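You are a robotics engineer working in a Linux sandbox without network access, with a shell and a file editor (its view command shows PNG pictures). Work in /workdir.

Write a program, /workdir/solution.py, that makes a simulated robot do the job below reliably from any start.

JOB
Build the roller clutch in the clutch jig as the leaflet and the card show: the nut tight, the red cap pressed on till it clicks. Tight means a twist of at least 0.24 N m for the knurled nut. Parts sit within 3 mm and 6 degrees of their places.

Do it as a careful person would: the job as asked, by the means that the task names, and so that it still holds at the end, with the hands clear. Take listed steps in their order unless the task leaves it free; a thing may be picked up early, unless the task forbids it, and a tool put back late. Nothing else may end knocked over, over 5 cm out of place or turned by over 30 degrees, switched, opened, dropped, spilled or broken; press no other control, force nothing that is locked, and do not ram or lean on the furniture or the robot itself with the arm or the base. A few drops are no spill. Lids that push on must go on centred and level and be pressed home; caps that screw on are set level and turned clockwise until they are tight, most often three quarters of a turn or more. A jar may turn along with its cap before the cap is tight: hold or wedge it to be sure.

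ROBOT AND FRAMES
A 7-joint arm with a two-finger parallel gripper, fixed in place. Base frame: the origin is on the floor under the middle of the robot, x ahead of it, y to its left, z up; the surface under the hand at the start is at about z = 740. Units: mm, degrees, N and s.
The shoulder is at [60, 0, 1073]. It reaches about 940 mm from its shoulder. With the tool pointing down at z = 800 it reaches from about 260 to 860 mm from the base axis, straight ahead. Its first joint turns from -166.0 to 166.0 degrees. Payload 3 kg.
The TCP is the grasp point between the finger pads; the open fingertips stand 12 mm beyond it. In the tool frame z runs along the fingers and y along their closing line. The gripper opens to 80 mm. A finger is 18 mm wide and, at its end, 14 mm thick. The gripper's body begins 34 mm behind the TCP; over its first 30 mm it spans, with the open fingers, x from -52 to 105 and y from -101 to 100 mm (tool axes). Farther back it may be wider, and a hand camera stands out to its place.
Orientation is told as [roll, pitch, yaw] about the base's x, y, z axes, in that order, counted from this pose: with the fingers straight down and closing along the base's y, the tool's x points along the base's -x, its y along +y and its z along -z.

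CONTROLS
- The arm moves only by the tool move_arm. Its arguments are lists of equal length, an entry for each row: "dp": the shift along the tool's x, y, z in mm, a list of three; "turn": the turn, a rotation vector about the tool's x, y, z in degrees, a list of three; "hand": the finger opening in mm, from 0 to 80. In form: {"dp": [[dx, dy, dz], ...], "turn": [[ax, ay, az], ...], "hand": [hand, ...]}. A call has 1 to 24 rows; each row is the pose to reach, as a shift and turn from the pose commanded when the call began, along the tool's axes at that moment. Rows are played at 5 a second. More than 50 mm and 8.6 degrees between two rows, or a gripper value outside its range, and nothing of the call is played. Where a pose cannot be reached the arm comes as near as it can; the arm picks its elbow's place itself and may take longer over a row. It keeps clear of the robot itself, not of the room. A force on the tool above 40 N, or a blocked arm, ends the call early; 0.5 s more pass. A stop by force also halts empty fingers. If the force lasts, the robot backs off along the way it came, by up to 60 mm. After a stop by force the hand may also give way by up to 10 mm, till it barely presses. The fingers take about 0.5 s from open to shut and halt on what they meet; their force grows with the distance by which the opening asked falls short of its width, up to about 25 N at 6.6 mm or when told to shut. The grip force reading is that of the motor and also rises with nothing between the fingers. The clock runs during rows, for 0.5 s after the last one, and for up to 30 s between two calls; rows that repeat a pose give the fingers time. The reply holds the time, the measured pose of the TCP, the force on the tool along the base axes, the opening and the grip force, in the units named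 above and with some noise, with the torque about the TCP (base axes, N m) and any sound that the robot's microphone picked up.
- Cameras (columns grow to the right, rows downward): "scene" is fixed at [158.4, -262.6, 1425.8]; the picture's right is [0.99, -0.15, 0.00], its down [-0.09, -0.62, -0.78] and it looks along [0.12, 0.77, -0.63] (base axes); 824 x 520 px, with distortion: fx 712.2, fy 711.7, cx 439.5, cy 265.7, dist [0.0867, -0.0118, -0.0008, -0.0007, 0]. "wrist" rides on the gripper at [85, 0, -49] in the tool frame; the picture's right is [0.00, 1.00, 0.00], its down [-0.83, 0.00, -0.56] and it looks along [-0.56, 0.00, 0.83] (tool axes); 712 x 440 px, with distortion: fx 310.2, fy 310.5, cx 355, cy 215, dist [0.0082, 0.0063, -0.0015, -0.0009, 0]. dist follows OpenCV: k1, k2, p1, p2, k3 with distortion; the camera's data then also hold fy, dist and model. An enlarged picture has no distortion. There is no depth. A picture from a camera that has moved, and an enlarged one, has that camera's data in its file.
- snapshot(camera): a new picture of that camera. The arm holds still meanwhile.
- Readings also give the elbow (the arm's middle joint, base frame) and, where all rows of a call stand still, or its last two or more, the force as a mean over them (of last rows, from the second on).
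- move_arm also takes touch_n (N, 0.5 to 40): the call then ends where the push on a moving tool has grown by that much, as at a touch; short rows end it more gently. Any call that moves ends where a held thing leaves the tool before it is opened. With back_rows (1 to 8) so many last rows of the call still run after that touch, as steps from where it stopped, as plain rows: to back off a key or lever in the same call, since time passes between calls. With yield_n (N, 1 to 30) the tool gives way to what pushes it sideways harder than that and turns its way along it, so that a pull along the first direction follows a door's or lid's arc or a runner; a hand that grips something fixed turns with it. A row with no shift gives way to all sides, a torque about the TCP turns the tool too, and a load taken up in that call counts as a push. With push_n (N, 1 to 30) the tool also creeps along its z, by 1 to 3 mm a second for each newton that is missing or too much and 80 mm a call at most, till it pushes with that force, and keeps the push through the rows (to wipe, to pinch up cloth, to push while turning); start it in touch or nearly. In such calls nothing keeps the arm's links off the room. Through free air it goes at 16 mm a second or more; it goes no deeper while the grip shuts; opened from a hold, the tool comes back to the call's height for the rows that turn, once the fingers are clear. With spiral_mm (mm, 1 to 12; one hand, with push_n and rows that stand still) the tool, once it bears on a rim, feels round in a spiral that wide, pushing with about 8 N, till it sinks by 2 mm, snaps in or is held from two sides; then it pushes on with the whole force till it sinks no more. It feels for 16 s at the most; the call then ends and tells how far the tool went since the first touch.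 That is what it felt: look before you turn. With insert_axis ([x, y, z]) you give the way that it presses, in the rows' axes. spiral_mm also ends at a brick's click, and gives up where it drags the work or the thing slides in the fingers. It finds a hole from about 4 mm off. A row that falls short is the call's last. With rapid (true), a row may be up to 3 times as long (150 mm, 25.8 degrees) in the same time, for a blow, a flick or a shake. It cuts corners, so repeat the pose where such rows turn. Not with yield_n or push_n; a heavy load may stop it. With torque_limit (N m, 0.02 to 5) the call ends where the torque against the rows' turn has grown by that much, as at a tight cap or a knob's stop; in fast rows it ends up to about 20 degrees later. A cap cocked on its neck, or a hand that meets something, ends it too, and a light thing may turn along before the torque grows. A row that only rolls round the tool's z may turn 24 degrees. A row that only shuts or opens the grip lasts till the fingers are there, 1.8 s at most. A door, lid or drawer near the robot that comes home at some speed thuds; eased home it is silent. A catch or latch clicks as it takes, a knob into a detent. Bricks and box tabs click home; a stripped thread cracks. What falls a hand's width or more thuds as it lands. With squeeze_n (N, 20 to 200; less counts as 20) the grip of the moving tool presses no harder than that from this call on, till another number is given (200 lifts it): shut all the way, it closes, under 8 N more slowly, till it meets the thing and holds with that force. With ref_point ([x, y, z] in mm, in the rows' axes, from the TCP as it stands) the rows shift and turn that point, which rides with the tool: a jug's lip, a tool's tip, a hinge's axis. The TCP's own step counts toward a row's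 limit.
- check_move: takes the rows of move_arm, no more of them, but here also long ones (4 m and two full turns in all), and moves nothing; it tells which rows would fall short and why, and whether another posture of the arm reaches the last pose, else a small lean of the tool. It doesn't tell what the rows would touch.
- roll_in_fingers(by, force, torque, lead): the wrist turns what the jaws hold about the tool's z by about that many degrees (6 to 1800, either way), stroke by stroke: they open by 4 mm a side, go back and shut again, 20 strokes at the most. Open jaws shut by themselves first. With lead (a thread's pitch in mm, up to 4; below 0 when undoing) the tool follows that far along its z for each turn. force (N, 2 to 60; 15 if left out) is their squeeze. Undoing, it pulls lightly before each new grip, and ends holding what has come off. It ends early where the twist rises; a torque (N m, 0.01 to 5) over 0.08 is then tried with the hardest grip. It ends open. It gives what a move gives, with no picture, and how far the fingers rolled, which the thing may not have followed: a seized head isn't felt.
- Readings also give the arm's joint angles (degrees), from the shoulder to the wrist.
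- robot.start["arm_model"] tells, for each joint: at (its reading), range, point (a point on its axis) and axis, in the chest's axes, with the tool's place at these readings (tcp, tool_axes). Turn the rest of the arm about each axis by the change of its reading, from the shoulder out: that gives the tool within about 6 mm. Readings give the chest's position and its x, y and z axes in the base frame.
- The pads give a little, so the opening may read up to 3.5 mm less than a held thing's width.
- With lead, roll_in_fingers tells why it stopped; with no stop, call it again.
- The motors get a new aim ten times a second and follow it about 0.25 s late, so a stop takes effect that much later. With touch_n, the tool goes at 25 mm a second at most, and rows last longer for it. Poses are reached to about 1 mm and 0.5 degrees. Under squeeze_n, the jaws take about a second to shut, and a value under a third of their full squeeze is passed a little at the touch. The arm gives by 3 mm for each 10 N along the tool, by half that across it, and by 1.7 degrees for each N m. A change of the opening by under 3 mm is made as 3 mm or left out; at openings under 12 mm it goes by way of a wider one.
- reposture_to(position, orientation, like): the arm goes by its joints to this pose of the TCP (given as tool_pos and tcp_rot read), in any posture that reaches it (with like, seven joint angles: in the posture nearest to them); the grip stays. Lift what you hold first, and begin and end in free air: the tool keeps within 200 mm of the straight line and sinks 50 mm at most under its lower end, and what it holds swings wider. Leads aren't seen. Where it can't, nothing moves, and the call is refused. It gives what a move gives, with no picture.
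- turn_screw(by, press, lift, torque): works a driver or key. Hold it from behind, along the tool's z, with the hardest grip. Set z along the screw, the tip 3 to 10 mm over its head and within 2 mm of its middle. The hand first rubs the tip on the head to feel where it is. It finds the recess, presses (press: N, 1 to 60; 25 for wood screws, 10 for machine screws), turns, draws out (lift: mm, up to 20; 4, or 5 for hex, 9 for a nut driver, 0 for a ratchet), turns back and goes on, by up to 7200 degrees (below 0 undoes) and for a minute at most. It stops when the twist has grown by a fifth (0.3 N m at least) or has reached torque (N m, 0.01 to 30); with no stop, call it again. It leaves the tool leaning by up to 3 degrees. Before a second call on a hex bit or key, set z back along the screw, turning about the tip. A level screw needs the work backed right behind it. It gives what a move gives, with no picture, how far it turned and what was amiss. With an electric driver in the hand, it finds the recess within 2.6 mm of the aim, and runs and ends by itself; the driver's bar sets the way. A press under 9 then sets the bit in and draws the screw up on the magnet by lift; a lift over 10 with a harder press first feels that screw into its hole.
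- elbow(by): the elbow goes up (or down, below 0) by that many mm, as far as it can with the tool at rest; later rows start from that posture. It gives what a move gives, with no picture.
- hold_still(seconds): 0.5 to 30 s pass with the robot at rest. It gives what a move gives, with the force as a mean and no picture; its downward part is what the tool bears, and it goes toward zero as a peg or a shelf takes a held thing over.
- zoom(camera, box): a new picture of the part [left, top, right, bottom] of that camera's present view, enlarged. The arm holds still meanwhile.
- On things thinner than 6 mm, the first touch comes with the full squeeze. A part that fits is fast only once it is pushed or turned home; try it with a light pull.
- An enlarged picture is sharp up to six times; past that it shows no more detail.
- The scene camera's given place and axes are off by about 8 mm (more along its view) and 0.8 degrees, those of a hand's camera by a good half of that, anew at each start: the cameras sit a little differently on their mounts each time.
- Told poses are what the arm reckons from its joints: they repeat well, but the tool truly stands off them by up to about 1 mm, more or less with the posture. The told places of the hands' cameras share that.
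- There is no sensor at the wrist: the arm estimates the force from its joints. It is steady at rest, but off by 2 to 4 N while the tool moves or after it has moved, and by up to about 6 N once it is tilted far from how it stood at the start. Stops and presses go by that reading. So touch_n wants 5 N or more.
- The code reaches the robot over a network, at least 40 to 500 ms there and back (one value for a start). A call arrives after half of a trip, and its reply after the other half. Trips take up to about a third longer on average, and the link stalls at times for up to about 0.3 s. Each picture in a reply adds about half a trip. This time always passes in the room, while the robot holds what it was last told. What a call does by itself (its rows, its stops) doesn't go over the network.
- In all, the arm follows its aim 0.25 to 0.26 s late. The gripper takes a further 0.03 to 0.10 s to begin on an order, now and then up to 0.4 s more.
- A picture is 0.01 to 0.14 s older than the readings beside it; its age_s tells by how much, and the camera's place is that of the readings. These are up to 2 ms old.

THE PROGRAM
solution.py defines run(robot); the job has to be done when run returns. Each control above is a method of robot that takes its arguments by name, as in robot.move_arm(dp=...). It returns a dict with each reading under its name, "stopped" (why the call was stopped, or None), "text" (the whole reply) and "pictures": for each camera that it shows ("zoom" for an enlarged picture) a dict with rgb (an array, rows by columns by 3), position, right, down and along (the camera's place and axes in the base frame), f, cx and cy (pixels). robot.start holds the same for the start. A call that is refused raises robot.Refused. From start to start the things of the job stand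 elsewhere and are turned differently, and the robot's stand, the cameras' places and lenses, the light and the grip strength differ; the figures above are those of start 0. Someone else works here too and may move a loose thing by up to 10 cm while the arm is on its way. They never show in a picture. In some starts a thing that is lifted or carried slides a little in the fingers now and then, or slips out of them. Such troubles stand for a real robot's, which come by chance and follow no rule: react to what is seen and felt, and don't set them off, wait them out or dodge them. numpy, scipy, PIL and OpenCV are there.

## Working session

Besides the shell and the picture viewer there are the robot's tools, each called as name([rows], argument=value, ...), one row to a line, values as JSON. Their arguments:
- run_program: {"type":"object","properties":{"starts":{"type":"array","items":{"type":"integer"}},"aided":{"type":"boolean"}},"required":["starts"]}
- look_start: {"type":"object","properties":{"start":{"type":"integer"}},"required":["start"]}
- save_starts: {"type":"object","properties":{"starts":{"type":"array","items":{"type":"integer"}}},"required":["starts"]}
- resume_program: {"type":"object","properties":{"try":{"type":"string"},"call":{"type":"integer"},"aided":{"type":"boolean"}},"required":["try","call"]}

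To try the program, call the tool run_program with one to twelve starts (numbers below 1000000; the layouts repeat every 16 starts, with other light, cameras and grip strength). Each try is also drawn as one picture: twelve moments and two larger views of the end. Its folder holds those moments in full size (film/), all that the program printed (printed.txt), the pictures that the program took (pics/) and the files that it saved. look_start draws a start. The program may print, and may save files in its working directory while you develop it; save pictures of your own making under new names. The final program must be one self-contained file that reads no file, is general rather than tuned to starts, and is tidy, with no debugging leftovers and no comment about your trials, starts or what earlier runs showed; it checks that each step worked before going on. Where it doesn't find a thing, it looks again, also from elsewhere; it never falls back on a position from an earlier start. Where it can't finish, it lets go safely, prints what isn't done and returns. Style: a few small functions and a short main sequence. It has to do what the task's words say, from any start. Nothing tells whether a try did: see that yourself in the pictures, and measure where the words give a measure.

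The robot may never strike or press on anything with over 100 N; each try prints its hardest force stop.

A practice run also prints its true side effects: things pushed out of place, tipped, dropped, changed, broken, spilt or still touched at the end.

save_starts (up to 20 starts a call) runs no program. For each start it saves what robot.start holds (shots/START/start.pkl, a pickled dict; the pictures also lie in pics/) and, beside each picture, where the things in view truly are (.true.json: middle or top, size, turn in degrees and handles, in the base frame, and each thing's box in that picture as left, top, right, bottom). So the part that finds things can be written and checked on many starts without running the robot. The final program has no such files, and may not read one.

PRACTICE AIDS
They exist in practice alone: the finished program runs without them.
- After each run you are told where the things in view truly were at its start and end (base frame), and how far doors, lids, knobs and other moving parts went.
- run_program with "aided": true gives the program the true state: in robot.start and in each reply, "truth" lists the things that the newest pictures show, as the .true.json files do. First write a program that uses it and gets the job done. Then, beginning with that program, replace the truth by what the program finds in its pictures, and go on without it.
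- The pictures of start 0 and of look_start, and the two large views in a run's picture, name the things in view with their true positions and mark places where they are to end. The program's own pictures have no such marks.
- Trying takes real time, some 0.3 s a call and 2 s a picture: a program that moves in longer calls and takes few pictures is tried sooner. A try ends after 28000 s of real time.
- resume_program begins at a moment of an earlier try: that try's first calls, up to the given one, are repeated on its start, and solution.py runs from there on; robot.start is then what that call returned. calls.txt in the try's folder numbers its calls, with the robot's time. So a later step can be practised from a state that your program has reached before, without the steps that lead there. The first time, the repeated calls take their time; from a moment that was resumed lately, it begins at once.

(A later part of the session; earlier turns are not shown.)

```bash
cd /workdir; cat dev/p3_arm.py dev/p4_bench.py dev/p5_find_calib.py dev/p6_bench.py
```

```text
# ---------------------------------------------------------------- the arm

def way(start, target):
    """The shift and the rotation vector that lead from one pose to another, along the first's axes."""
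    step = np.linalg.inv(start) @ target
    return np.r_[step[:3, 3], Rotation.from_matrix(step[:3, :3]).as_rotvec(degrees=True)]


def twist_of(frame):
    """The tool's heading from the arm's plane, counted within the range of the last joint."""
    return wrapped(yaw_of(frame) - bearing(frame[:3, 3]) - 45) + 45


def swing(start, end, count=8):
    """Poses on the straight line between two, turning the way that the last joint allows."""
    turn = twist_of(end) - twist_of(start) + wrapped(bearing(end[:3, 3]) - bearing(start[:3, 3]))
    lean = way(start, pose(yaw=-turn) @ end)[3:]
    path = [pose(yaw=turn * k) @ nudged(start, np.r_[0, 0, 0, lean * k]) for k in np.linspace(0, 1, count + 1)]
    for frame, position in zip(path, np.linspace(start[:3, 3], end[:3, 3], count + 1)):
        frame[:3, 3] = position
    return path[1:]


class Arm:
    """The robot, moved by absolute poses, with the latest readings and its hand camera.

    frame is the measured pose of the tool. aim is the commanded one, from which rows count; the
    tool lands within a millimetre of it, so each landing in free air refines what is known of it.
    held is the part in the fingers, with its pose in the tool's frame and its width between them.
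    """

    def __init__(self, robot):
        self.robot, self.mount, self.heard = robot, np.zeros(6), []
        self.held, self.width = None, 0.0
        self.take(robot.start)
        self.aim, self.landings, self.hand = self.frame, 1, min(80.0, self.opening)
        self.lens = robot.start["pictures"]["wrist"]
        self.camera = np.linalg.inv(self.frame) @ self.picture(self.lens).told

    def take(self, reply):
        self.reply = reply
        self.frame = tool_pose(reply["tool_pos"], *reply["tcp_rot"][::-1])
        self.opening, self.force = reply["opening"], np.array(reply["wrist_force"])
        if reply.get("heard"):
            self.heard.append(str(reply["heard"]))
        return reply["stopped"] or ("out of reach" if "out of reach" in reply["text"] else None)

    def call(self, control, **arguments):
        """A control that picks its own way."""
        stopped = self.take(getattr(self.robot, control)(**arguments))
        self.aim, self.landings = self.frame, 0
        return stopped

    def move(self, *targets, hand=None, step=45.0, rest=0, **options):
        """Goes through the poses in rows of at most step mm. Returns why it stopped, or None."""
        self.hand = self.hand if hand is None else float(np.clip(hand, 0, 80))
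        path = [self.aim]
        for target in targets:
            start, change = path[-1], way(path[-1], target)
            count = int(max(np.linalg.norm(change[:3]) / step, np.linalg.norm(change[3:]) / 8)) + 1
            path += [nudged(start, change * (k + 1) / count) for k in range(count)]
        path += [path[-1]] * rest
        for first in range(0, len(path) - 1, 20):
            stopped = self.play(path[first:first + 21], options)
            if stopped:
                return stopped
        return None

    def play(self, path, options):
        rows = np.array([way(path[0], frame) for frame in path[1:]])
        stopped = self.take(self.robot.move_arm(dp=rows[:, :3].tolist(), turn=rows[:, 3:].tolist(),
                                                hand=[self.hand] * len(rows), **options))
        self.aim = path[-1]
        if stopped:
            line = [nudged(a, way(a, b) * k) for a, b in zip(path, path[1:]) for k in np.linspace(0, 1, 12)]
            self.aim = min(line, key=lambda frame: np.linalg.norm(way(frame, self.frame)))
        error = way(self.aim, self.frame)
        if np.linalg.norm(error[:3]) > 1.5 or np.linalg.norm(error[3:]) > 1:
            self.aim, self.landings = self.frame, 1
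        elif not options and np.linalg.norm(rows[-1]) > 3:
            self.landings = min(self.landings + 1, 12)
            self.aim = nudged(self.aim, error / self.landings)
        if self.held and (self.opening < 0.4 * self.width or "left the tool" in (stopped or "")):
            name, self.held = self.held.kind.name, None
            raise Dropped(f"the {name} slipped out of the fingers")
        return stopped

    def rise(self, height, **options):
        """Goes straight up to this height; where the arm cannot, it draws in and rises over everything."""
        if height > self.aim[2, 3] + 1 and self.move(raised(self.aim, height), **options):
            place = self.aim[:3, 3]
            self.move(tool_pose(overhead(bearing(place), apart(place, SHOULDER))[:3, 3], yaw_of(self.aim)))

    def hop(self, goal, **options):
        """Goes up, across and down to the goal."""
        self.rise(goal[2, 3], **options)
        return self.move(*swing(self.aim, raised(goal, self.aim[2, 3])), goal, rest=1, **options)

    def reaches(self, goal):
        path = swing(raised(self.aim, goal[2, 3]), raised(goal, self.aim[2, 3])) + [goal]
        rows = np.array([way(self.aim, frame) for frame in path])
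        return "would fall short" not in self.robot.check_move(
            dp=rows[:, :3].tolist(), turn=rows[:, 3:].tolist(), hand=[self.hand] * len(rows))

    def unwind(self):
        """Brings the elbow back over the shoulder if it has wandered aside."""
        if abs(self.reply["joint angles"][2]) > 45:
            heading = bearing(self.aim[:3, 3])
            self.hop(shifted(overhead(heading, 0), UP * 40))
            with contextlib.suppress(self.robot.Refused):
                self.call("reposture_to", position=self.reply["tool_pos"], orientation=self.reply["tcp_rot"],
                          like=[float(heading), 0, 0, 150, 0, 30, 0])

    def grip(self, opening, **options):
        return self.move(hand=opening, rest=2, **options)

    def release(self, gap):
        """Opens the fingers by this much and forgets the held part."""
        self.held = None
        self.grip(self.width + gap)

    def picture(self, shot):
        return Picture(shot, self.mount, Fingers(self.frame, self.opening))

    def snapshot(self):
        return self.picture(self.robot.snapshot(camera="wrist")["pictures"]["wrist"])

    def enlarged(self, box):
        return self.picture(self.robot.zoom(camera="wrist", box=[int(v) for v in box])["pictures"]["zoom"])

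    def close_up(self, point, radius):
        """An enlarged picture of what lies within radius of the point."""
        view = self.picture(self.lens)
        view.told = self.frame @ self.camera
        view.remount(self.mount)
        half = view.size / 2 * np.clip(2 * radius * view.scale(point) / view.size[1], 1 / 6, 0.95)
        middle = np.clip(view.project(point), half, view.size - half)
        return self.enlarged([*(middle - half), *(middle + half)])

# ---------------------------------------------------------------- the bench seen from above

class Plan:
    """A square grid laid on the bench around a point."""
    CELL, COUNT = 2.0, 700

    def __init__(self, middle):
        self.corner = middle - np.array([1, 1, 0]) * self.CELL * self.COUNT / 2
        self.points = self.point(np.moveaxis(np.mgrid[:self.COUNT, :self.COUNT], 0, -1))
        self.tint = self.light = None

    def point(self, cell):
        return self.corner + self.CELL * np.concatenate([cell, 0 * cell[..., :1]], -1)

    def cell(self, points):
        return (points[..., :2] - self.corner[:2]) / self.CELL

    def read(self, grid, points):
        i, j = np.moveaxis(np.clip(self.cell(points).round().astype(int), 0, self.COUNT - 1), -1, 0)
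        return grid[i, j]

    def hull(self, points):
        mask = np.zeros((self.COUNT, self.COUNT), np.uint8)
        corners = cv2.convexHull(self.cell(points)[:, ::-1].round().astype(np.int32))
        return cv2.fillConvexPoly(mask, corners, 1) > 0

    def depth(self, mask):
        """For each cell of the mask, its distance from the mask's border."""
        return ndimage.distance_transform_edt(mask) * self.CELL

    def bare(self, picture):
        """Where the picture shows the bench, in light or in shade. Its colour is taken from the first picture."""
        logs = np.log(sample(picture.smooth, picture.project(self.points)) + 3)
        tint, shown = logs[..., [0, 2]] - logs[..., [1]], picture.shows(self.points)
        if self.tint is None:
            green = shown & (tint[..., 0] < np.percentile(tint[shown][:, 0], 30)) & (logs[..., 1] > 3.5)
            self.tint, self.light = np.median(tint[green], 0), np.median(logs[green][:, 1])
        return shown & (np.linalg.norm((tint - self.tint) * (1, 0.8), axis=-1) < 0.115) & (logs[..., 1] > self.light - 1.1)

    def hidden(self, picture, parts, margin=4.0):
        """The cells that these parts hide from the camera."""
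        mask = np.zeros((self.COUNT, self.COUNT), bool)
        for part in parts:
            rays = part.outline() - picture.eye
            ground = picture.eye + rays * (self.corner[2] - picture.eye[2]) / rays[:, 2:]
            mask |= self.hull(np.vstack([ground, part.outline()]))
        return self.depth(~mask) <= margin if parts else mask

    def clearance(self, free):
        """For each cell, its distance from the ground that taller things may stand on (below 0 on it).

        That is all ground not seen to be free, but for thin strips and what lies toward the robot.
        """
        seen = self.points[self.depth(free) > 20]
        free = free | (self.hull(np.vstack([seen, SHOULDER + rings((250, 0))[:, :3]])) & ~self.hull(seen))
        blocked = self.depth(self.depth(~free) <= 22) <= 22
        return self.depth(~blocked) - self.depth(blocked)

    def spots(self, picture, bare, known):
        """Middle and inner radius of each patch on the bench that no known part accounts for."""
        bare = bare | self.hidden(picture, known)
        labels, _ = ndimage.label(bare)
        bare &= np.bincount(labels.ravel())[labels] * self.CELL ** 2 > 80 ** 2
        depth = ndimage.gaussian_filter(self.depth(~bare), 0.7)
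        peaks = np.argwhere((depth == ndimage.maximum_filter(depth, 7)) & (depth > 3.3) & (depth < 75))
        found = []
        for cell in sorted(peaks, key=lambda cell: -depth[tuple(cell)]):
            point, radius = self.point(cell), depth[tuple(cell)]
            around = point + rings((1.45 * radius + 8, 0))[:, :3]
            if self.read(bare, around).mean() > 0.5 and all(np.linalg.norm(point - p) > r + 2 for p, r in found):
                found.append((point, radius))
        return found


# ---------------------------------------------------------------- finding the jig

def facing(point, distance, yaw, pitch=0.0):
    """The tool's pose with the point this far ahead of the TCP."""
    return tool_pose(point, yaw, pitch) @ pose((0, 0, -distance))


def overhead(heading, reach):
    """A pose over everything on the bench, from which the hand camera looks nearly straight down."""
    place = carried(pose(SHOULDER, heading), (np.clip(reach, 440, 645), 0, CEILING - SHOULDER[2]))
    return tool_pose(place, heading, 24)


def calibrate(arm, jig):
    """Finds the true mount of the hand camera from several views of the jig. Returns the jig."""
    ahead, views = bearing(jig.point()), []
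    for turn, pitch, distance, aside in ((0, 0, 220, 100), (0, 25, 130, 0), (-90, 0, 90, 0),
                                         (90, 25, 130, 0), (90, 0, 90, 0), (0, 0, 90, 0)):
        arm.hop(facing(jig.point(1), distance, ahead + turn, pitch) @ pose((0, aside, 0)))
        picture = arm.close_up(jig.point(), 80)
        seen = clearest(measure(picture, Part(JIG, shifted(jig.frame, UP * dz)), (16, 16, 0, 0, 0, 4)) for dz in (-10, 0, 10))
        seen = measure(picture, seen, (5, 5, 8, 0, 0, 0), slack=(5, 5, 8, 1, 1, 2))
        if seen.score > 0.4:
            views.append((picture, seen))
    if len(views) < 5:
        return None
    system = np.vstack([np.c_[np.eye(3), -picture.frame[:3, :3]] for picture, _ in views] + [0.2 * np.eye(6)[3:]])
    places = np.concatenate([seen.frame[:3, 3] for _, seen in views] + [np.zeros(3)])
    place, shift = np.split(np.linalg.lstsq(system, places, rcond=None)[0], 2)
    start, mount = pose(place, yaw_of(views[-1][1].frame)), arm.mount + np.r_[shift, 0, 0, 0]
    edges = [visible_edges(picture, seen) for picture, seen in views]

    def scene(x):
        for picture, _ in views:
            picture.remount(mount + x[6:])
        return [(picture, nudged(start, x), e) for (picture, _), e in zip(views, edges)]

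    x = refine(scene, np.array([5, 5, 5, 0, 0, 2, 5, 5, 5, 1, 1, 1]), (8, 6, 4, 3, 2, 2))
    scene(x)
    jig = Part(JIG, nudged(start, x))
    if np.median([match(picture, jig) for picture, _ in views]) < 0.45:
        return None
    arm.mount = mount + x[6:]
    return jig


def find_jig(arm):
    ahead = bearing(arm.frame[:3, 3])
    for reach, turn in itertools.product((560, 660, 460), (0, -35, 35, -70, 70)):
        arm.hop(overhead(np.clip(ahead + turn, -150, 150), reach), hand=80)
        picture, plan = arm.snapshot(), Plan(arm.frame[:3, 3] * (1, 1, 0) + UP * TABLE)
        for point, radius in plan.spots(picture, plan.bare(picture), []):
            if radius > 45:
                view = arm.close_up(point, 105)
                seen = clearest(measure(view, Part(JIG, pose(point + UP * dz)), (18, 18, 0, 0, 0, 45)) for dz in (-10, 0, 10))
                if seen.score > 0.4 and (jig := calibrate(arm, seen)):
                    return jig
                if seen.score > 0.4:
                    break
    raise Unfinished("the jig was not found")


# ---------------------------------------------------------------- room for the hand

def patch(xs, ys, z):
    """Points at most 7 mm apart on a rectangle across the tool's z."""
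    return np.array(list(itertools.product(*[np.linspace(a, b, int(abs(b - a) / 7) + 2) for a, b in (xs, ys)], [z])))


def hand_points(opening):
    """The underside of the hand: fingers, body, connector, camera and wrist."""
    fingers = [patch((-9, 9), (side * opening / 2, side * (opening / 2 + thickness)), z)
               for side in (1, -1) for z, thickness in ((FINGERTIP, 14), (-4, 14), (-18, 24))]
    return np.vstack([*fingers, patch((-21, 21), (-101, 101), -34), patch((-52, -28), (-17, 17), -38),
                      patch((72, 112), (-15, 15), -34), patch((-30, 30), (-86, -86), -130),
                      rings((55, -100), (55, -200), (60, -300))[::8, :3]])


def strain(frame):
    """A cost for a pose near the ends of the arm's reach or of its last joint."""
    wrist, twist = carried(frame, (0, 0, -210)) - SHOULDER, twist_of(frame)
    out = np.hypot(*wrist[:2])
    return (max(0, np.hypot(out - 88, wrist[2]) - 675) + 0.2 * max(0, 320 - out)
            + 3 * max(0, abs(twist - 45) - 140) + 0.02 * abs(twist))


class Bench:
    """What is known of the bench: the jig, the parts built in, the loose ones and the free ground."""

    def __init__(self, arm, jig):
        self.arm, self.stack, self.loose = arm, [jig], []
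        self.table, self.plan = jig.frame[2, 3], Plan(jig.frame[:3, 3])
        self.free = np.zeros((Plan.COUNT, Plan.COUNT), bool)
        self.elbow_room = None

    def others(self, part=None):
        return [other for other in self.stack + self.loose if other is not part]

    def built(self, kind):
        return [part for part in self.stack if part.kind.name == kind.name]

    def missing(self, kind):
        return (sum(k.name == kind.name for k in SEQUENCE)
                > sum(part.kind.name == kind.name for part in self.others()))

    def survey(self):
        middle = self.stack[0].point()
        for turn, farther in ((0, -110), (-26, -30), (0, 110), (26, -30)):
            for point, radius in self.scan(overhead(bearing(middle) + turn, apart(middle, SHOULDER) + farther), middle):
                self.identify(point, radius)

    def scan(self, viewpoint, near):
        """Looks down on the bench and drops the parts that have gone. Then yields, the nearest first,
        each spot that no known part accounts for."""
        self.arm.hop(viewpoint, hand=80)
        picture = self.arm.snapshot()
        bare = self.plan.bare(picture)
        self.loose = [part for part in self.loose if bare[self.plan.hidden(picture, [part], 0)].mean() < 0.9]
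        for point, radius in sorted(self.plan.spots(picture, bare, self.others()), key=lambda spot: apart(spot[0], near)):
            if any(map(self.missing, KINDS)) and not self.plan.read(self.plan.hidden(picture, self.others()), point):
                yield point, radius
        self.free |= bare | self.plan.hidden(picture, self.others(), 8)
        self.elbow_room = self.plan.clearance(self.free)

    def identify(self, point, radius, sought=None):
        """Looks from where the hand is for an upright part at this spot. Returns whether it has noted one.

        A part that is being sought may have fallen askew, so it is left for a closer look.
        """
        kinds = [kind for kind in KINDS if 0.6 * kind.radius - 2 < radius < 1.3 * kind.radius + 5]
        if not kinds:
            return False
        picture = self.arm.close_up(point, max(kind.extent for kind in kinds) + 18)
        slant = (picture.eye - point) * (1, 1, 0) / (picture.eye - point)[2]
        part = clearest(measure(picture, Part(kind, pose(point + 0.6 * min(kind.height, 20) * slant)),
                                (10, 10, 0, 0, 0, 45 * kind.square), self.others()) for kind in kinds)
        if part.score > 0.45 and part.kind.name != sought and self.possible(part, 2.5) and colour_fits([picture], part):
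            self.loose.append(part)
        return part in self.loose

    def look_round(self, name, point, span, heights=(0,)):
        """Looks from three sides for a part within span of the point, at these heights over it."""
        kinds, pictures, asides = [kind for kind in KINDS if kind.name == name], [], np.arange(-180, 180, 30)
        self.arm.unwind()
        for turn, pitch, distance in ((0, 24, 170), (-90, 0, 115), (90, 0, 115)):
            frames = [facing(point, distance, bearing(point) + turn + aside, pitch) for aside in asides]
            self.travel(frames[self.easiest(frames, 0.15 * np.abs(asides), hand_points(80))], hand=80)
            pictures.append(self.arm.close_up(point, span + kinds[0].extent + 0.8 * max(heights)))
        return fallen(pictures, kinds, point, span, heights, self.others(), self.possible)

    def locate(self, kind, point, span):
        """The best fit for a part that may lie anyhow, and on anything, within span of the point."""
        heaps = [part.point(1)[2] - self.table for part in self.others() if apart(part.point(), point) < span + 10]
        heights = np.arange(0, max(heaps, default=0) + 15, 28)
        point = point * (1, 1, 0) + UP * (self.table + min(kind.radius, kind.height / 2) + heights.mean())
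        part = self.look_round(kind.name, point, span, heights - heights.mean())
        if part and 0.18 < part.score < 0.6 and span > 2 * kind.extent:
            part = self.look_round(kind.name, part.point(), 8)
        if not part:
            return None
        if part.tilt < 5:
            part.frame = pose(part.point() - UP * kind.height / 2, yaw_of(part.frame))
        height = (part.point(0)[2] if part.standing else part.outline()[:, 2].min()) - self.table
        return replace(part, frame=shifted(part.frame, -UP * height * (height < 2)))

    def possible(self, part, tolerance):
        """Whether a part can lie so, with the bench and the known parts where they are."""
        points = part.outline()
        return (points[:, 2].min() > self.table - tolerance
                and all(other.distance(points).min() > -tolerance for other in self.stack)
                and all(np.linalg.norm(other.point() - part.point()) > 8 for other in self.loose))

    def arrivals(self, kind, viewpoint, near):
        """Scans the bench and notes the upright parts. Yields the spots on what was free ground before,
        where a part of this kind may have fallen."""
        for point, radius in self.scan(viewpoint, near):
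            fresh = self.plan.read(self.plan.depth(self.free), point) > 3 + radius / 2
            if not self.identify(point, radius, kind.name if fresh else None) and fresh and radius < kind.extent + 8:
                yield point

    def find(self, kind, near):
        """A loose part of this kind. If one is missing, it looks again: first near, then all over."""
        middle = self.stack[0].point()
        views = [overhead(bearing(near), apart(near, SHOULDER))]
        views += [overhead(bearing(middle) + turn, reach) for reach in (560, 440) for turn in (0, -25, 25, -45)]
        for viewpoint in views:
            if not self.missing(kind):
                break
            places, fits = [(point, 10 + 0.7 * kind.extent) for point in self.arrivals(kind, viewpoint, near)], []
            for point, span in places[:3] + [(near, 55), (middle, 65)] * (viewpoint is views[0]):
                if self.missing(kind) and all(part.score < 0.45 for part in fits):
                    with contextlib.suppress(OutOfReach):
                        fits += filter(None, [self.locate(kind, point, span)])
            if fits and clearest(fits).score > 0.27:
                self.loose.append(clearest(fits))
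                break
        for part in self.loose[::-1]:
            if part.kind.name == kind.name:
                return part
        raise Unfinished(f"the {kind.name} was not found")

    def open_ground(self):
        """A few places within easy reach that have most room around them."""
        points = self.plan.points[::15, ::15].reshape(-1, 3)
        room = np.min([self.plan.read(self.plan.depth(self.free), points),
                       *[apart(points, part.point()) - part.kind.radius for part in self.others()]], 0)
        handy = carried(pose(SHOULDER, bearing(self.stack[0].point())), (450, 0, 0))
        return points[np.argsort(0.08 * apart(points, handy) - np.minimum(room, 70))[:12:2]]

    def room(self, frames, points):
        """For each pose, how far its points keep from the bench and the parts, from the foot of whatever else
        stands on the bench, and from the faces of such things if they lean back like the leaflet."""
        frames = np.array(frames)
        points = points @ frames[:, :3, :3].transpose(0, 2, 1) + frames[:, None, :3, 3]
        height, corners = points[..., 2] - self.table, (points.min((0, 1)), points.max((0, 1)))
        gap = np.minimum(4 * height - 2, 50)
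        for part in self.others():
            if np.linalg.norm(np.clip(part.point(), *corners) - part.point()) < part.kind.extent + 20:
                gap = np.minimum(gap, part.distance(points))
        wall = np.maximum(self.plan.read(self.elbow_room, points), height - STAND)
        return gap.min(1), wall.min(1), (wall + 0.4 * height).min(1)

    def easiest(self, frames, costs, points):
        """The index of the reachable pose that leaves the hand most room, with its cost counted in."""
        gap, wall, face = self.room(frames, points)
        costs = (costs + np.array([strain(frame) for frame in frames]) + np.maximum(10 - gap, 0)
                 + 15 * np.maximum(4 - gap, 0) + 0.2 * np.maximum(25 - wall, 0) + 2 * np.maximum(12 - face, 0))
        for index in np.argsort(costs)[:40]:
            if gap[index] > 0 and face[index] > -5 and self.arm.reaches(frames[index]):
                return index
        raise OutOfReach("a place is out of reach")

    def route(self, goal, points):
        """The lowest way to the goal on which these points of the hand keep clear."""
        for height in [*np.arange(max(self.arm.aim[2, 3], goal[2, 3]), CEILING, 15), CEILING]:
            start, end = raised(self.arm.aim, height), raised(goal, height)
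            for turn_first in (None, True, False):
                middle = swing(start, end, 2)[0]
                if turn_first is not None:
                    middle[:3, :3] = (end if turn_first else start)[:3, :3]
                path = [start, *swing(start, middle, 12), *swing(middle, end, 12)]
                gap, wall, _ = self.room(path, points)
                if height >= CEILING or (gap.min() > 15 and wall.min() > min(20, wall[0], wall[-1]) - 4):
                    return [*path[::3], goal]

    def travel(self, goal, hand=None):
        """Takes the hand and what it holds to the goal; if it does not get there, by a higher way."""
        arm, points = self.arm, hand_points(self.arm.hand if hand is None else hand)
        if arm.held:
            points = np.vstack([points, carried(arm.held.frame, arm.held.kind.edges[::4, :3])])
        for _ in range(2):
            arm.move(*self.route(goal, points), hand=hand, step=25 if arm.held else 45, rest=1)
            if np.abs(way(arm.frame, goal)).max() < 3:
                return
            arm.rise(CEILING)
        raise OutOfReach("the way is blocked")
```

```bash
cd /workdir; cat dev/p1_shapes.py dev/p2_vision.py
```

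```text
"""Builds the roller clutch in its jig.

The hand camera is calibrated on the jig. Each part is then found from above, measured by fitting
its edges, gripped, measured again in the fingers, set in by touch and inspected in its place.
Lengths are in mm and angles in degrees; a pose is a 4 x 4 matrix in the base frame.
"""
import contextlib
import copy
import itertools
from dataclasses import dataclass, field, replace
from functools import cached_property

import cv2
import numpy as np
from scipy import ndimage
from scipy.spatial.transform import Rotation

TABLE = 740.0                                   # nominal height of the bench
STAND = 275.0                                   # nothing on the bench is taller than this
CEILING = 1110.0                                # at this height the hand passes over everything
SHOULDER = np.array([60.0, 0.0, 1073.0])
FINGERTIP = 12.0                                # how far the fingertips stand beyond the TCP
LEANS = (0, 8, -8, 16, -16, 24, 32)             # pitches at which the hand still clears the bench
UP = np.array([0.0, 0.0, 1.0])


class Unfinished(Exception):
    """The job cannot go on; the text says why."""


class OutOfReach(Unfinished):
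    """The hand cannot get to a place."""


class Dropped(Unfinished):
    """The held part has slipped out of the fingers."""


# ---------------------------------------------------------------- poses

def pose(position=(0, 0, 0), yaw=0.0, pitch=0.0, roll=0.0):
    result = np.eye(4)
    result[:3, :3] = Rotation.from_euler("xyz", [roll, pitch, yaw], degrees=True).as_matrix()
    result[:3, 3] = position
    return result


def tool_pose(position, yaw, pitch=0.0, roll=0.0):
    """The tool's pose for angles as the robot tells them: all zero is fingers down."""
    return pose(position, yaw, pitch, roll) @ np.diag([-1.0, 1.0, -1.0, 1.0])


def carried(frame, points):
    return np.asarray(points, float) @ frame[:3, :3].T + frame[:3, 3]


def shifted(frame, by):
    return pose(by) @ frame


def raised(frame, height):
    return shifted(frame, UP * max(0, height - frame[2, 3]))


def nudged(frame, change):
    """The frame moved by (shift, rotation vector) along its own axes."""
    step = pose(change[:3])
    step[:3, :3] = Rotation.from_rotvec(change[3:6], degrees=True).as_matrix()
    return frame @ step


def yaw_of(frame):
    """The heading that the frame's y axis gives; a lean about that axis leaves it alone."""
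    return np.degrees(np.arctan2(-frame[0, 1], frame[1, 1]))


def bearing(point):
    return np.degrees(np.arctan2(point[1] - SHOULDER[1], point[0] - SHOULDER[0]))


def wrapped(angle, period=360.0):
    return (angle + period / 2) % period - period / 2


def apart(a, b):
    """The level distance between two points."""
    return np.linalg.norm((a - b)[..., :2], axis=-1)


# ---------------------------------------------------------------- shapes
# An edge is an array of samples (x, y, z, tangent). A solid is a round or square tube
# (norm, inner half width, outer half width, bottom, top) that may hide edges from a camera.

ROUND, SQUARE = 2, np.inf


def rings(*circles, centre=(0, 0)):
    samples = []
    for radius, z in circles:
        a = np.linspace(0, 2 * np.pi, int(24 + 2.5 * radius), endpoint=False)
        samples.append(np.c_[centre[0] + radius * np.cos(a), centre[1] + radius * np.sin(a),
                             np.full_like(a, z), -np.sin(a), np.cos(a), 0 * a])
    return np.vstack(samples)


def fourfold(*corners):
    """The path through these corners and its three copies at quarter turns."""
    samples = []
    for a, b in zip(np.array(corners, float), np.array(corners[1:], float)):
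        length = np.linalg.norm(b - a)
        along = np.linspace(0.1, 0.9, int(3 + min(length, 50) / 2))[:, None]
        samples.append(np.c_[a + along * (b - a), np.tile((b - a) / length, (len(along), 1))])
    path = np.vstack(samples)
    turns = [pose(yaw=90 * k) for k in range(4)]
    return np.vstack([np.c_[carried(t, path[:, :3]), carried(t, path[:, 3:])] for t in turns])


def squares(*outlines):
    return np.vstack([fourfold((half, -half, z), (half, half, z)) for half, z in outlines])


def star_edges(hand):
    """The cam star; hand (1 or -1) tells at which end of each face the tooth stands."""
    outline = [(20.5, -28.3), (20.5, 15.8), (31.4, 15.8), (28.3, 20.5)]
    return np.vstack([fourfold(*[(x, hand * y, z) for x, y in outline]) for z in (0.2, 19.1)]
                     + [squares((9.4, 19.1))])


@dataclass(frozen=True, eq=False)
class Kind:
    name: str
    radius: float
    height: float
    edges: np.ndarray
    solids: list
    width: float = 0.0          # across the place where it is gripped
    tips: float = 0.0           # height of the fingertips over its foot in that grip
    seat: float = 0.0           # height of its foot over the bench once it is built in
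    square: bool = False        # whether its turn matters
    reversible: bool = False    # whether it may stand on either end
    hand: int = 1
    aside: float = 0.0          # how far from its axis it is gripped
    neck: tuple = ()            # height and width of the place where it is gripped if it has toppled
    warmth: tuple = (-1, 1)     # bounds on how much redder than blue its middle looks

    @property
    def extent(self):
        return np.hypot(self.radius, self.height / 2)


JIG = Kind("clutch jig", 77, 24,
           np.vstack([squares((54.65, 9.55), (29.85, 9.55), (29.85, 23.55), (15.45, 23.55))]
                     + [rings((3.95, 10.65), centre=c) for c in itertools.product((-45.85, 45.85), repeat=2)]),
           [(SQUARE, 0, 54.65, 0, 9.6), (SQUARE, 15.45, 29.85, 9.2, 23.6)], square=True)
SHAFT = Kind("clutch shaft", 23, 81,
             np.vstack([rings((22.7, 18.9), (12.8, 19.7), (12.9, 28.3), (11.9, 29.3), (5.95, 79.1), (5, 80.8)),
                        squares((14.9, 0.5), (8.95, 29.2), (8.75, 47.8)), fourfold((8.75, 8.75, 30), (8.75, 8.75, 47))]),
             [(SQUARE, 0, 15, 0, 14), (ROUND, 0, 22.4, 14, 19), (ROUND, 0, 12.6, 19, 28.5),
              (SQUARE, 0, 8.7, 28.5, 48), (ROUND, 0, 5.8, 48, 80.5)],
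             width=18, tips=38, seat=10, square=True, neck=(60, 12))
BUSH = Kind("bronze bush", 22, 9,
            rings((21.85, 2.3), (21.15, 3.15), (16.15, 3.1), (16.4, 8), (15.7, 8.7), (14, 8.7), (13.35, 7.8)),
            [(ROUND, 13.5, 21.7, 0, 2.8), (ROUND, 13.8, 16.1, 2.8, 8.6)], width=33, tips=4, seat=30)
DRUM = Kind("clutch drum", 43, 30, rings((42.8, 0.8), (42.75, 28.9), (41.75, 29.9), (36.95, 29.9), (35.75, 28.6)),
            [(ROUND, 17, 42.6, 0, 5), (ROUND, 36.2, 42.6, 5, 29.7)], width=7, tips=18, seat=33, aside=39.3)
STARS = [Kind("cam star", 35.4, 19, star_edges(hand), [(SQUARE, 9.4, 20.5, 0, 19), (ROUND, 35, 35, 0, 19)],
              width=41, tips=12, seat=39, square=True, hand=hand) for hand in (1, -1)]
SPRING = Kind("rubber spring", 6, 20, rings((5, 0), (6, 1.1), (5.4, 6.7), (5.4, 13.6), (6, 19.1), (5, 20.1)),
              [(ROUND, 0, 5.75, 0, 19.6)], width=12, tips=13, seat=38, reversible=True, neck=(16, 12), warmth=(0.3, 1))
ROLLER = Kind("steel roller", 7, 20, rings((6, 0), (7, 1.1), (7, 19.1), (6, 20.1)),
              [(ROUND, 0, 6.8, 0, 19.6)], width=14, tips=13, seat=38, reversible=True, neck=(16, 14), warmth=(-1, 0.3))
COVER = Kind("clutch cover", 35.5, 13,
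             rings((35.3, 0.7), (35.25, 2.85), (17.7, 3), (17.9, 12.2), (17.2, 13), (7.1, 13.1), (6.45, 12.2)),
             [(ROUND, 6.5, 35.3, 0, 2.9), (ROUND, 6.8, 17.7, 2.5, 12.8)], width=36, tips=5, seat=59)
NUT = Kind("knurled nut", 16, 11, rings((15.5, 0), (15.4, 10.8), (6.45, 10.8), (6.45, 0)),
           [(ROUND, 6.4, 15.3, 0, 10.8)], width=31, tips=3, seat=82.5, reversible=True)
CAP = Kind("thread cap", 9.5, 13.5, rings((9.5, 0), (9.5, 11), (7, 13.5)),
           [(ROUND, 0, 9.4, 0, 11), (ROUND, 0, 7.5, 11, 13.2)], width=19, tips=4, seat=85, neck=(10, 19), warmth=(0.3, 1))
SEQUENCE = [SHAFT, BUSH, DRUM, STARS[0], *[SPRING] * 4, *[ROLLER] * 4, COVER, NUT, CAP]
KINDS = [SHAFT, BUSH, DRUM, *STARS, SPRING, ROLLER, COVER, NUT, CAP]
PITCH, NUT_HOME = 1.75, 72.0                            # the thread, and the nut's seat once it is tight
BAYS = {SPRING: (27.1, 9.2), ROLLER: (28.05, -5.0)}     # beside a face of the star whose tooth is at +y


@dataclass(eq=False)
class Part:
    kind: Kind
    frame: np.ndarray           # the origin is the middle of its foot
    score: float = 0.0          # the share of its edges that the picture showed

    def point(self, share=0.5):
        return carried(self.frame, UP * self.kind.height * share)

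    @property
    def tilt(self):
        tilt = np.degrees(np.arccos(np.clip(self.frame[2, 2], -1, 1)))
        return min(tilt, 180 - tilt) if self.kind.reversible else tilt

    @property
    def standing(self):
        return self.tilt < 1

    def outline(self):
        return carried(self.frame, self.kind.edges[:, :3])

    def turned(self, turn):
        """The part turned about its middle by a rotation vector along its own axes."""
        middle = pose(UP * self.kind.height / 2)
        return Part(self.kind, nudged(self.frame @ middle, np.r_[0, 0, 0, turn]) @ np.linalg.inv(middle))

    def covers(self, points):
        local = carried(np.linalg.inv(self.frame), points)
        inside = np.zeros(local.shape[:-1], bool)
        for norm, inner, outer, bottom, top in self.kind.solids:
            r = np.linalg.norm(local[..., :2], norm, axis=-1)
            inside |= ((r > inner + 0.2 if inner else True) & (r < outer - 0.2)
                       & (local[..., 2] > bottom + 0.2) & (local[..., 2] < top - 0.2))
        return inside

    def distance(self, points):
        """How far the points are from the part (below 0 inside it)."""
        local = carried(np.linalg.inv(self.frame), points)
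        gaps = []
        for norm, inner, outer, bottom, top in self.kind.solids:
            r = np.linalg.norm(local[..., :2], norm, axis=-1)
            aside = np.maximum(r - outer, inner - r) if inner else r - outer
            above = np.maximum(local[..., 2] - top, bottom - local[..., 2])
            gaps.append(np.where((aside > 0) & (above > 0), np.hypot(aside, above), np.maximum(aside, above)))
        return np.min(gaps, 0)


@dataclass
class Fingers:
    """The two fingers, as something that hides edges."""
    frame: np.ndarray
    opening: float

    def covers(self, points):
        x, y, z = np.moveaxis(carried(np.linalg.inv(self.frame), points), -1, 0)
        out = np.abs(y) - self.opening / 2
        return (np.abs(x) < 11) & (out > -0.6) & (out < 17 + np.maximum(-z, 0)) & (z < FINGERTIP + 1.5)


# ---------------------------------------------------------------- pictures and edge fitting

class Picture:
    """A picture with its camera; mount is the correction to the camera's told pose."""

    def __init__(self, shot, mount, fingers):
        self.shot, self.rgb, self.fingers = shot, np.ascontiguousarray(shot["rgb"]), fingers
        self.told = pose(shot["position"])
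        axes = np.array([shot["right"], shot["down"], shot["along"]]).T
        self.told[:3, :3] = Rotation.from_matrix(axes).as_matrix()
        self.size, self.spread = np.array(self.rgb.shape[1::-1]), {}
        self.remount(mount)

    def remount(self, mount):
        self.frame = nudged(self.told, mount)
        self.eye = self.frame[:3, 3]

    def project(self, points):
        seen = (points - self.eye) @ self.frame[:3, :3]
        depth = np.maximum(seen[..., 2], 1.0)
        x, y = np.clip(seen[..., 0] / depth, -2, 2), np.clip(seen[..., 1] / depth, -2, 2)
        if self.shot.get("dist") is not None:
            k1, k2, p1, p2, k3 = self.shot["dist"]
            r = np.minimum(x * x + y * y, 2.5)
            gain = 1 + r * (k1 + r * (k2 + r * k3))
            x, y = (x * gain + 2 * p1 * x * y + p2 * (r + 2 * x * x),
                    y * gain + p1 * (r + 2 * y * y) + 2 * p2 * x * y)
        f = self.shot["f"]
        return np.stack([f * x + self.shot["cx"], self.shot.get("fy", f) * y + self.shot["cy"]], -1)

    def scale(self, point):
        """Pixels for each mm at that point."""
        return self.shot["f"] / max((point - self.eye) @ self.frame[:3, 2], 1.0)

    def shows(self, points, margin=3):
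        uv = self.project(points)
        return ((uv > margin) & (uv < self.size - 1 - margin)).all(-1)

    def sees(self, points, bodies=()):
        """Which points are in the picture with neither a finger nor one of the bodies before them."""
        rays = self.eye - points
        lengths = np.linalg.norm(rays, axis=1, keepdims=True)
        steps = np.r_[np.arange(0.4, 6, 0.4), np.arange(6, 110, 1.5)][:, None, None]
        near = points + np.minimum(steps / lengths, 1) * rays
        far = self.eye - np.minimum(np.arange(50, 130, 2.5)[:, None, None] / lengths, 1) * rays
        hidden = self.fingers.covers(far).any(0)
        for body in bodies:
            hidden |= body.covers(near).any(0)
        return ~hidden & self.shows(points)

    @cached_property
    def smooth(self):
        return cv2.GaussianBlur(self.rgb.astype(np.float32), (0, 0), 1.0)

    @cached_property
    def edge_field(self):
        """Thin colour edges as (cos, sin) of twice their direction, weaker for faint ones."""
        gx, gy = (cv2.Sobel(self.smooth, cv2.CV_32F, *d) / 8 for d in ((1, 0), (0, 1)))
        best = (gx * gx + gy * gy).argmax(2)[..., None]
        gx, gy = (np.take_along_axis(g, best, 2)[..., 0] for g in (gx, gy))
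        size = np.hypot(gx, gy) + 1e-6
        floor = max(1.0, 3 * np.median(size))
        thin = cv2.Canny((64 * gx).astype(np.int16), (64 * gy).astype(np.int16),
                         48 * floor, 72 * floor, L2gradient=True) > 0
        weight = thin / ((size + floor) * size)
        return np.dstack([(gx * gx - gy * gy) * weight, 2 * gx * gy * weight]).astype(np.float32)

    def without(self, parts):
        """The picture with those edges wiped out that these parts account for."""
        wiped = copy.copy(self)
        wiped.edge_field, wiped.spread = self.edge_field.copy(), {}
        for part in parts:
            edges, width = visible_edges(self, part, parts), int(1 + 1.2 * self.scale(part.point()))
            ends = [self.project(carried(part.frame, edges[:, :3] + k * edges[:, 3:])) for k in (-1.5, 1.5)]
            cv2.polylines(wiped.edge_field, list(np.stack(ends, 1).round().astype(np.int32)), False, (0, 0), width)
        return wiped

    def agreement(self, uv, normals, blur):
        """For each sample, how well an edge of its direction runs within blur pixels of it."""
        blur = 1.1 ** round(np.log(blur) / np.log(1.1))
        if blur not in self.spread:
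            self.spread[blur] = cv2.GaussianBlur(self.edge_field, (0, 0), blur) * np.float32(2.6 * blur)
        found = sample(self.spread[blur], uv)
        nx, ny = normals[..., 0], normals[..., 1]
        return np.clip(found[..., 0] * (nx * nx - ny * ny) + found[..., 1] * 2 * nx * ny, -0.3, 1)

    def edge_offsets(self, uv, normals, reach):
        """For each sample, the way along its normal to the nearest clear edge, and if there is one."""
        steps = np.arange(-reach - 1.25, reach + 1.3, 0.5)
        colours = sample(self.smooth, uv[:, None] + normals[:, None] * steps[:, None], cv2.INTER_CUBIC)
        slope = 2 * np.linalg.norm(np.diff(colours, axis=1), axis=2)
        before, here, after, way = slope[:, :-2], slope[:, 1:-1], slope[:, 2:], steps[1:-2] + 0.25
        merit = (here >= before) * (here > after) * (here > 2) * np.sqrt(here) * np.exp(-1.4 * (way / reach) ** 2)
        best = np.arange(len(uv)), merit.argmax(1)
        bend = np.minimum(before[best] - 2 * here[best] + after[best], -1e-6)
        return way[best[1]] + np.clip(0.25 * (before[best] - after[best]) / bend, -0.5, 0.5), merit[best] > 0


def sample(image, uv, interpolation=cv2.INTER_LINEAR):
    blocks = np.array_split(uv.astype(np.float32), 1 + len(uv) // 30000)
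    return np.concatenate([cv2.remap(image, block, None, interpolation) for block in blocks])


def drawn(picture, frame, edges):
    """Where the edge samples of a thing in this pose fall in the picture, and their normals."""
    uv = picture.project(carried(frame, edges[:, :3]))
    along = picture.project(carried(frame, edges[:, :3] + 0.1 * edges[:, 3:])) - uv
    along /= np.linalg.norm(along, axis=1, keepdims=True) + 1e-9
    return uv, np.c_[along[:, 1], -along[:, 0]]


def flanks(picture, part):
    """The lines along which the camera's rays graze the part's round sides."""
    x, y, _ = carried(np.linalg.inv(part.frame), picture.eye)
    samples = [np.zeros((0, 6))]
    for (norm, inner, outer, bottom, top), side in itertools.product(part.kind.solids, (1, -1)):
        if norm == ROUND and inner < outer < np.hypot(x, y):
            a, r = np.arctan2(y, x) + side * np.arccos(outer / np.hypot(x, y)), outer + 0.2
            samples += [[(r * np.cos(a), r * np.sin(a), z, 0, 0, 1)] for z in np.arange(bottom + 1.5, top - 1, 0.7)]
    return np.vstack(samples)


def visible_edges(picture, part, others=(), most=10000):
    edges = part.kind.edges
    if part.tilt > 30:
        edges = np.vstack([edges, flanks(picture, part)])
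    edges = edges[::1 + len(edges) // most]
    return edges[picture.sees(carried(part.frame, edges[:, :3]), [part, *others])]


def match(picture, part, others=(), blur=0.2):
    """The share of the part's visible edges that the picture bears out, to within blur mm."""
    edges = visible_edges(picture, part, others)
    if len(edges) < 12:
        return 0.0
    uv, normals = drawn(picture, part.frame, edges)
    return float(picture.agreement(uv[None], normals, max(1.2, blur * picture.scale(part.point()))).mean())


def search(pictures, part, spans, others=()):
    """Tries poses on ever finer grids; spans bound the shifts and turns along the part's axes."""
    scale, spans = pictures[0].scale(part.point()), np.array(spans, float)
    lever = np.radians(max(part.kind.radius, part.kind.height / 2))
    per_unit = np.array([1, 1, 1, lever, lever, lever])
    step = max(0.5, 1.2 / scale)
    while np.prod(2 * np.ceil(spans * per_unit / step) + 1) > 6000 / len(pictures):
        step *= 1.2
    while True:
        counts = np.ceil(spans * per_unit / step).astype(int)
        shifts, turns = (np.array(list(itertools.product(*[np.linspace(-spans[k], spans[k], 2 * counts[k] + 1)
                                                           for k in axes]))) for axes in ((0, 1, 2), (3, 4, 5)))
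        frames, moves = [part.turned(turn).frame for turn in turns], shifts @ part.frame[:3, :3].T
        merit = np.zeros(len(frames) * len(moves))
        for picture in pictures:
            edges = visible_edges(picture, part, others, 400 // len(pictures))
            if len(edges) >= 12:
                uv = np.vstack([picture.project(carried(frame, edges[:, :3]) + moves[:, None]) for frame in frames])
                normals = np.repeat([drawn(picture, frame, edges)[1] for frame in frames], len(moves), 0)
                merit += picture.agreement(uv, normals, max(1.0, 0.6 * step * scale)).mean(1)
        if not merit.any():
            return part
        turn, move = divmod(merit.argmax(), len(moves))
        part = Part(part.kind, shifted(frames[turn], moves[move]))
        if step * scale <= 1.5:
            return part
        spans, step = np.minimum(spans, 1.2 * step / per_unit), (0.4 if spans.astype(bool).sum() < 5 else 0.6) * step


def refine(scene, slack, reaches):
    """Robust least squares that draws edges onto pictures.

    scene(x) gives (picture, frame, edges) for each view; x starts at zero, and slack tells how far
    each of its entries may be expected to move.
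    """
    x, stiffness = np.zeros(len(slack)), np.diag(8 / np.maximum(slack, 1e-4) ** 2)
    for reach in reaches:
        views = scene(x)
        marks = [drawn(*view) for view in views]
        offsets, found = (np.concatenate(a) for a in zip(*[
            view[0].edge_offsets(*mark, reach) for view, mark in zip(views, marks)]))
        uv, normals = (np.vstack(a) for a in zip(*marks))
        slopes = np.array([
            ((np.vstack([p.project(carried(f, e[:, :3])) for p, f, e in scene(x + h)]) - uv) * normals).sum(1)
            for h in 0.01 * np.eye(len(x))]) / 0.01
        weights = found * 1.0
        for _ in range(8):
            step = np.linalg.solve((slopes * weights) @ slopes.T + stiffness,
                                   (slopes * weights) @ offsets - stiffness @ x)
            weights = found / (1 + ((offsets - step @ slopes) / max(0.7, reach / 3)) ** 2) ** 2
        x += step
    return x


def fitted(pictures, parts, slack, others=()):
    """The parts, moved as one so that their edges fit the pictures best."""
    anchor, views = parts[0].frame, []
    for picture, part in itertools.product(pictures, parts):
        edges = visible_edges(picture, part, [other for other in (*parts, *others) if other is not part])
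        views += [(picture, part, edges)] * (len(edges) >= 12)

    def moved(frame, x):
        return nudged(anchor, x) @ np.linalg.inv(anchor) @ frame

    change = np.zeros(6)
    if views:
        change = refine(lambda x: [(picture, moved(part.frame, x), edges) for picture, part, edges in views],
                        np.array(slack, float), (np.clip(0.5 * pictures[0].scale(parts[0].point()), 3, 6), 3, 2, 2))
    return [replace(part, frame=moved(part.frame, change)) for part in parts]


def measure(picture, guess, spans, others=(), slack=None):
    """The part's pose from one picture: a search within spans, then a fine fit within slack."""
    part, = fitted([picture], [search([picture], guess, spans, others)], slack or spans, others)
    return replace(part, score=match(picture, part, others))


def clearest(parts):
    return max(parts, key=lambda part: part.score, default=None)


def clearest_first(parts):
    return sorted(parts, key=lambda part: -part.score)


def attitudes(kind):
    """Rotations, some 15 degrees apart, in which a fallen part may come to lie."""
    for tilt in range(0, 61 if kind in STARS else 91 if kind.reversible else 181, 15):
        for heading in np.linspace(0, 360, max(1, round(24 * np.sin(np.radians(tilt)))), endpoint=False):
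            for spin in range(0, 90, 18 if kind in STARS else 45 if kind.square else 90):
                yield pose(yaw=heading, pitch=tilt) @ pose((0, 0, -kind.height / 2), spin)


def merits(picture, part, moves, blur):
    """How well the picture bears the part out, to within blur mm, after each of these moves."""
    edges = visible_edges(picture, part, most=150)
    if len(edges) < 12:
        return np.zeros(len(moves))
    uv = picture.project(carried(part.frame, edges[:, :3]) + moves[:, None])
    return picture.agreement(uv, drawn(picture, part.frame, edges)[1], blur * picture.scale(part.point())).mean(1)


def likely_poses(picture, kind, point, span, heights, blur):
    """For each attitude and height, the place within span of the point where the part matches best."""
    steps = np.arange(-span, span + 0.1, 1.3 * blur)
    moves = np.array(list(itertools.product(steps, steps))) @ picture.frame[:3, :2].T
    for attitude, height in itertools.product(attitudes(kind), heights):
        ray = (point - picture.eye) * (1 + height / (point - picture.eye)[2])
        part = Part(kind, shifted(attitude, picture.eye + ray))
        merit = merits(picture, part, moves, blur)
        yield Part(kind, shifted(part.frame, moves[merit.argmax()]), merit.max())


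def triangulated(pictures, part, blur):
    """The part, so far placed by the first picture alone, slid along its ray to where the others show it."""
    ray = (part.point() - pictures[0].eye) / np.linalg.norm(part.point() - pictures[0].eye)
    moves = np.arange(-30, 30, blur)[:, None] * ray
    merit = np.mean([merits(picture, part, moves, blur) for picture in pictures], 0)
    return Part(part.kind, shifted(part.frame, moves[merit.argmax()]), merit.max())


def colour_fits(pictures, part):
    colours = np.array([sample(picture.smooth, picture.project(part.point()[None, None]))[0, 0] for picture in pictures])
    warmth = np.median((colours[:, 0] - colours[:, 2]) / (colours[:, 0] + colours[:, 2] + 1))
    return part.kind.warmth[0] <= warmth <= part.kind.warmth[1]


def fallen(pictures, kinds, point, span, heights, known, possible):
    """The best fit for a part that lies anyhow near the point, among the known parts."""
    pictures, blur = [picture.without(known) for picture in pictures], 0.6 + 0.06 * kinds[0].extent
    guesses = [guess for kind in kinds for guess in likely_poses(pictures[0], kind, point, span, heights, blur)]
    guesses = [triangulated(pictures, guess, blur) for guess in clearest_first(guesses)[:250]]
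    guesses = [guess for guess in guesses if possible(guess, 3 * blur) and colour_fits(pictures, guess)]
    spans, fits = (*[1.5 * blur] * 3, 12, 12, 15 * kinds[0].square), []
    for guess in clearest_first(guesses)[:6]:
        part, = fitted(pictures, [search(pictures, guess, spans, known)], spans, known)
        fits.append(replace(part, score=np.mean([match(picture, part, known, 0.35) for picture in pictures])))
    return clearest(part for part in fits if possible(part, 2.5))
```

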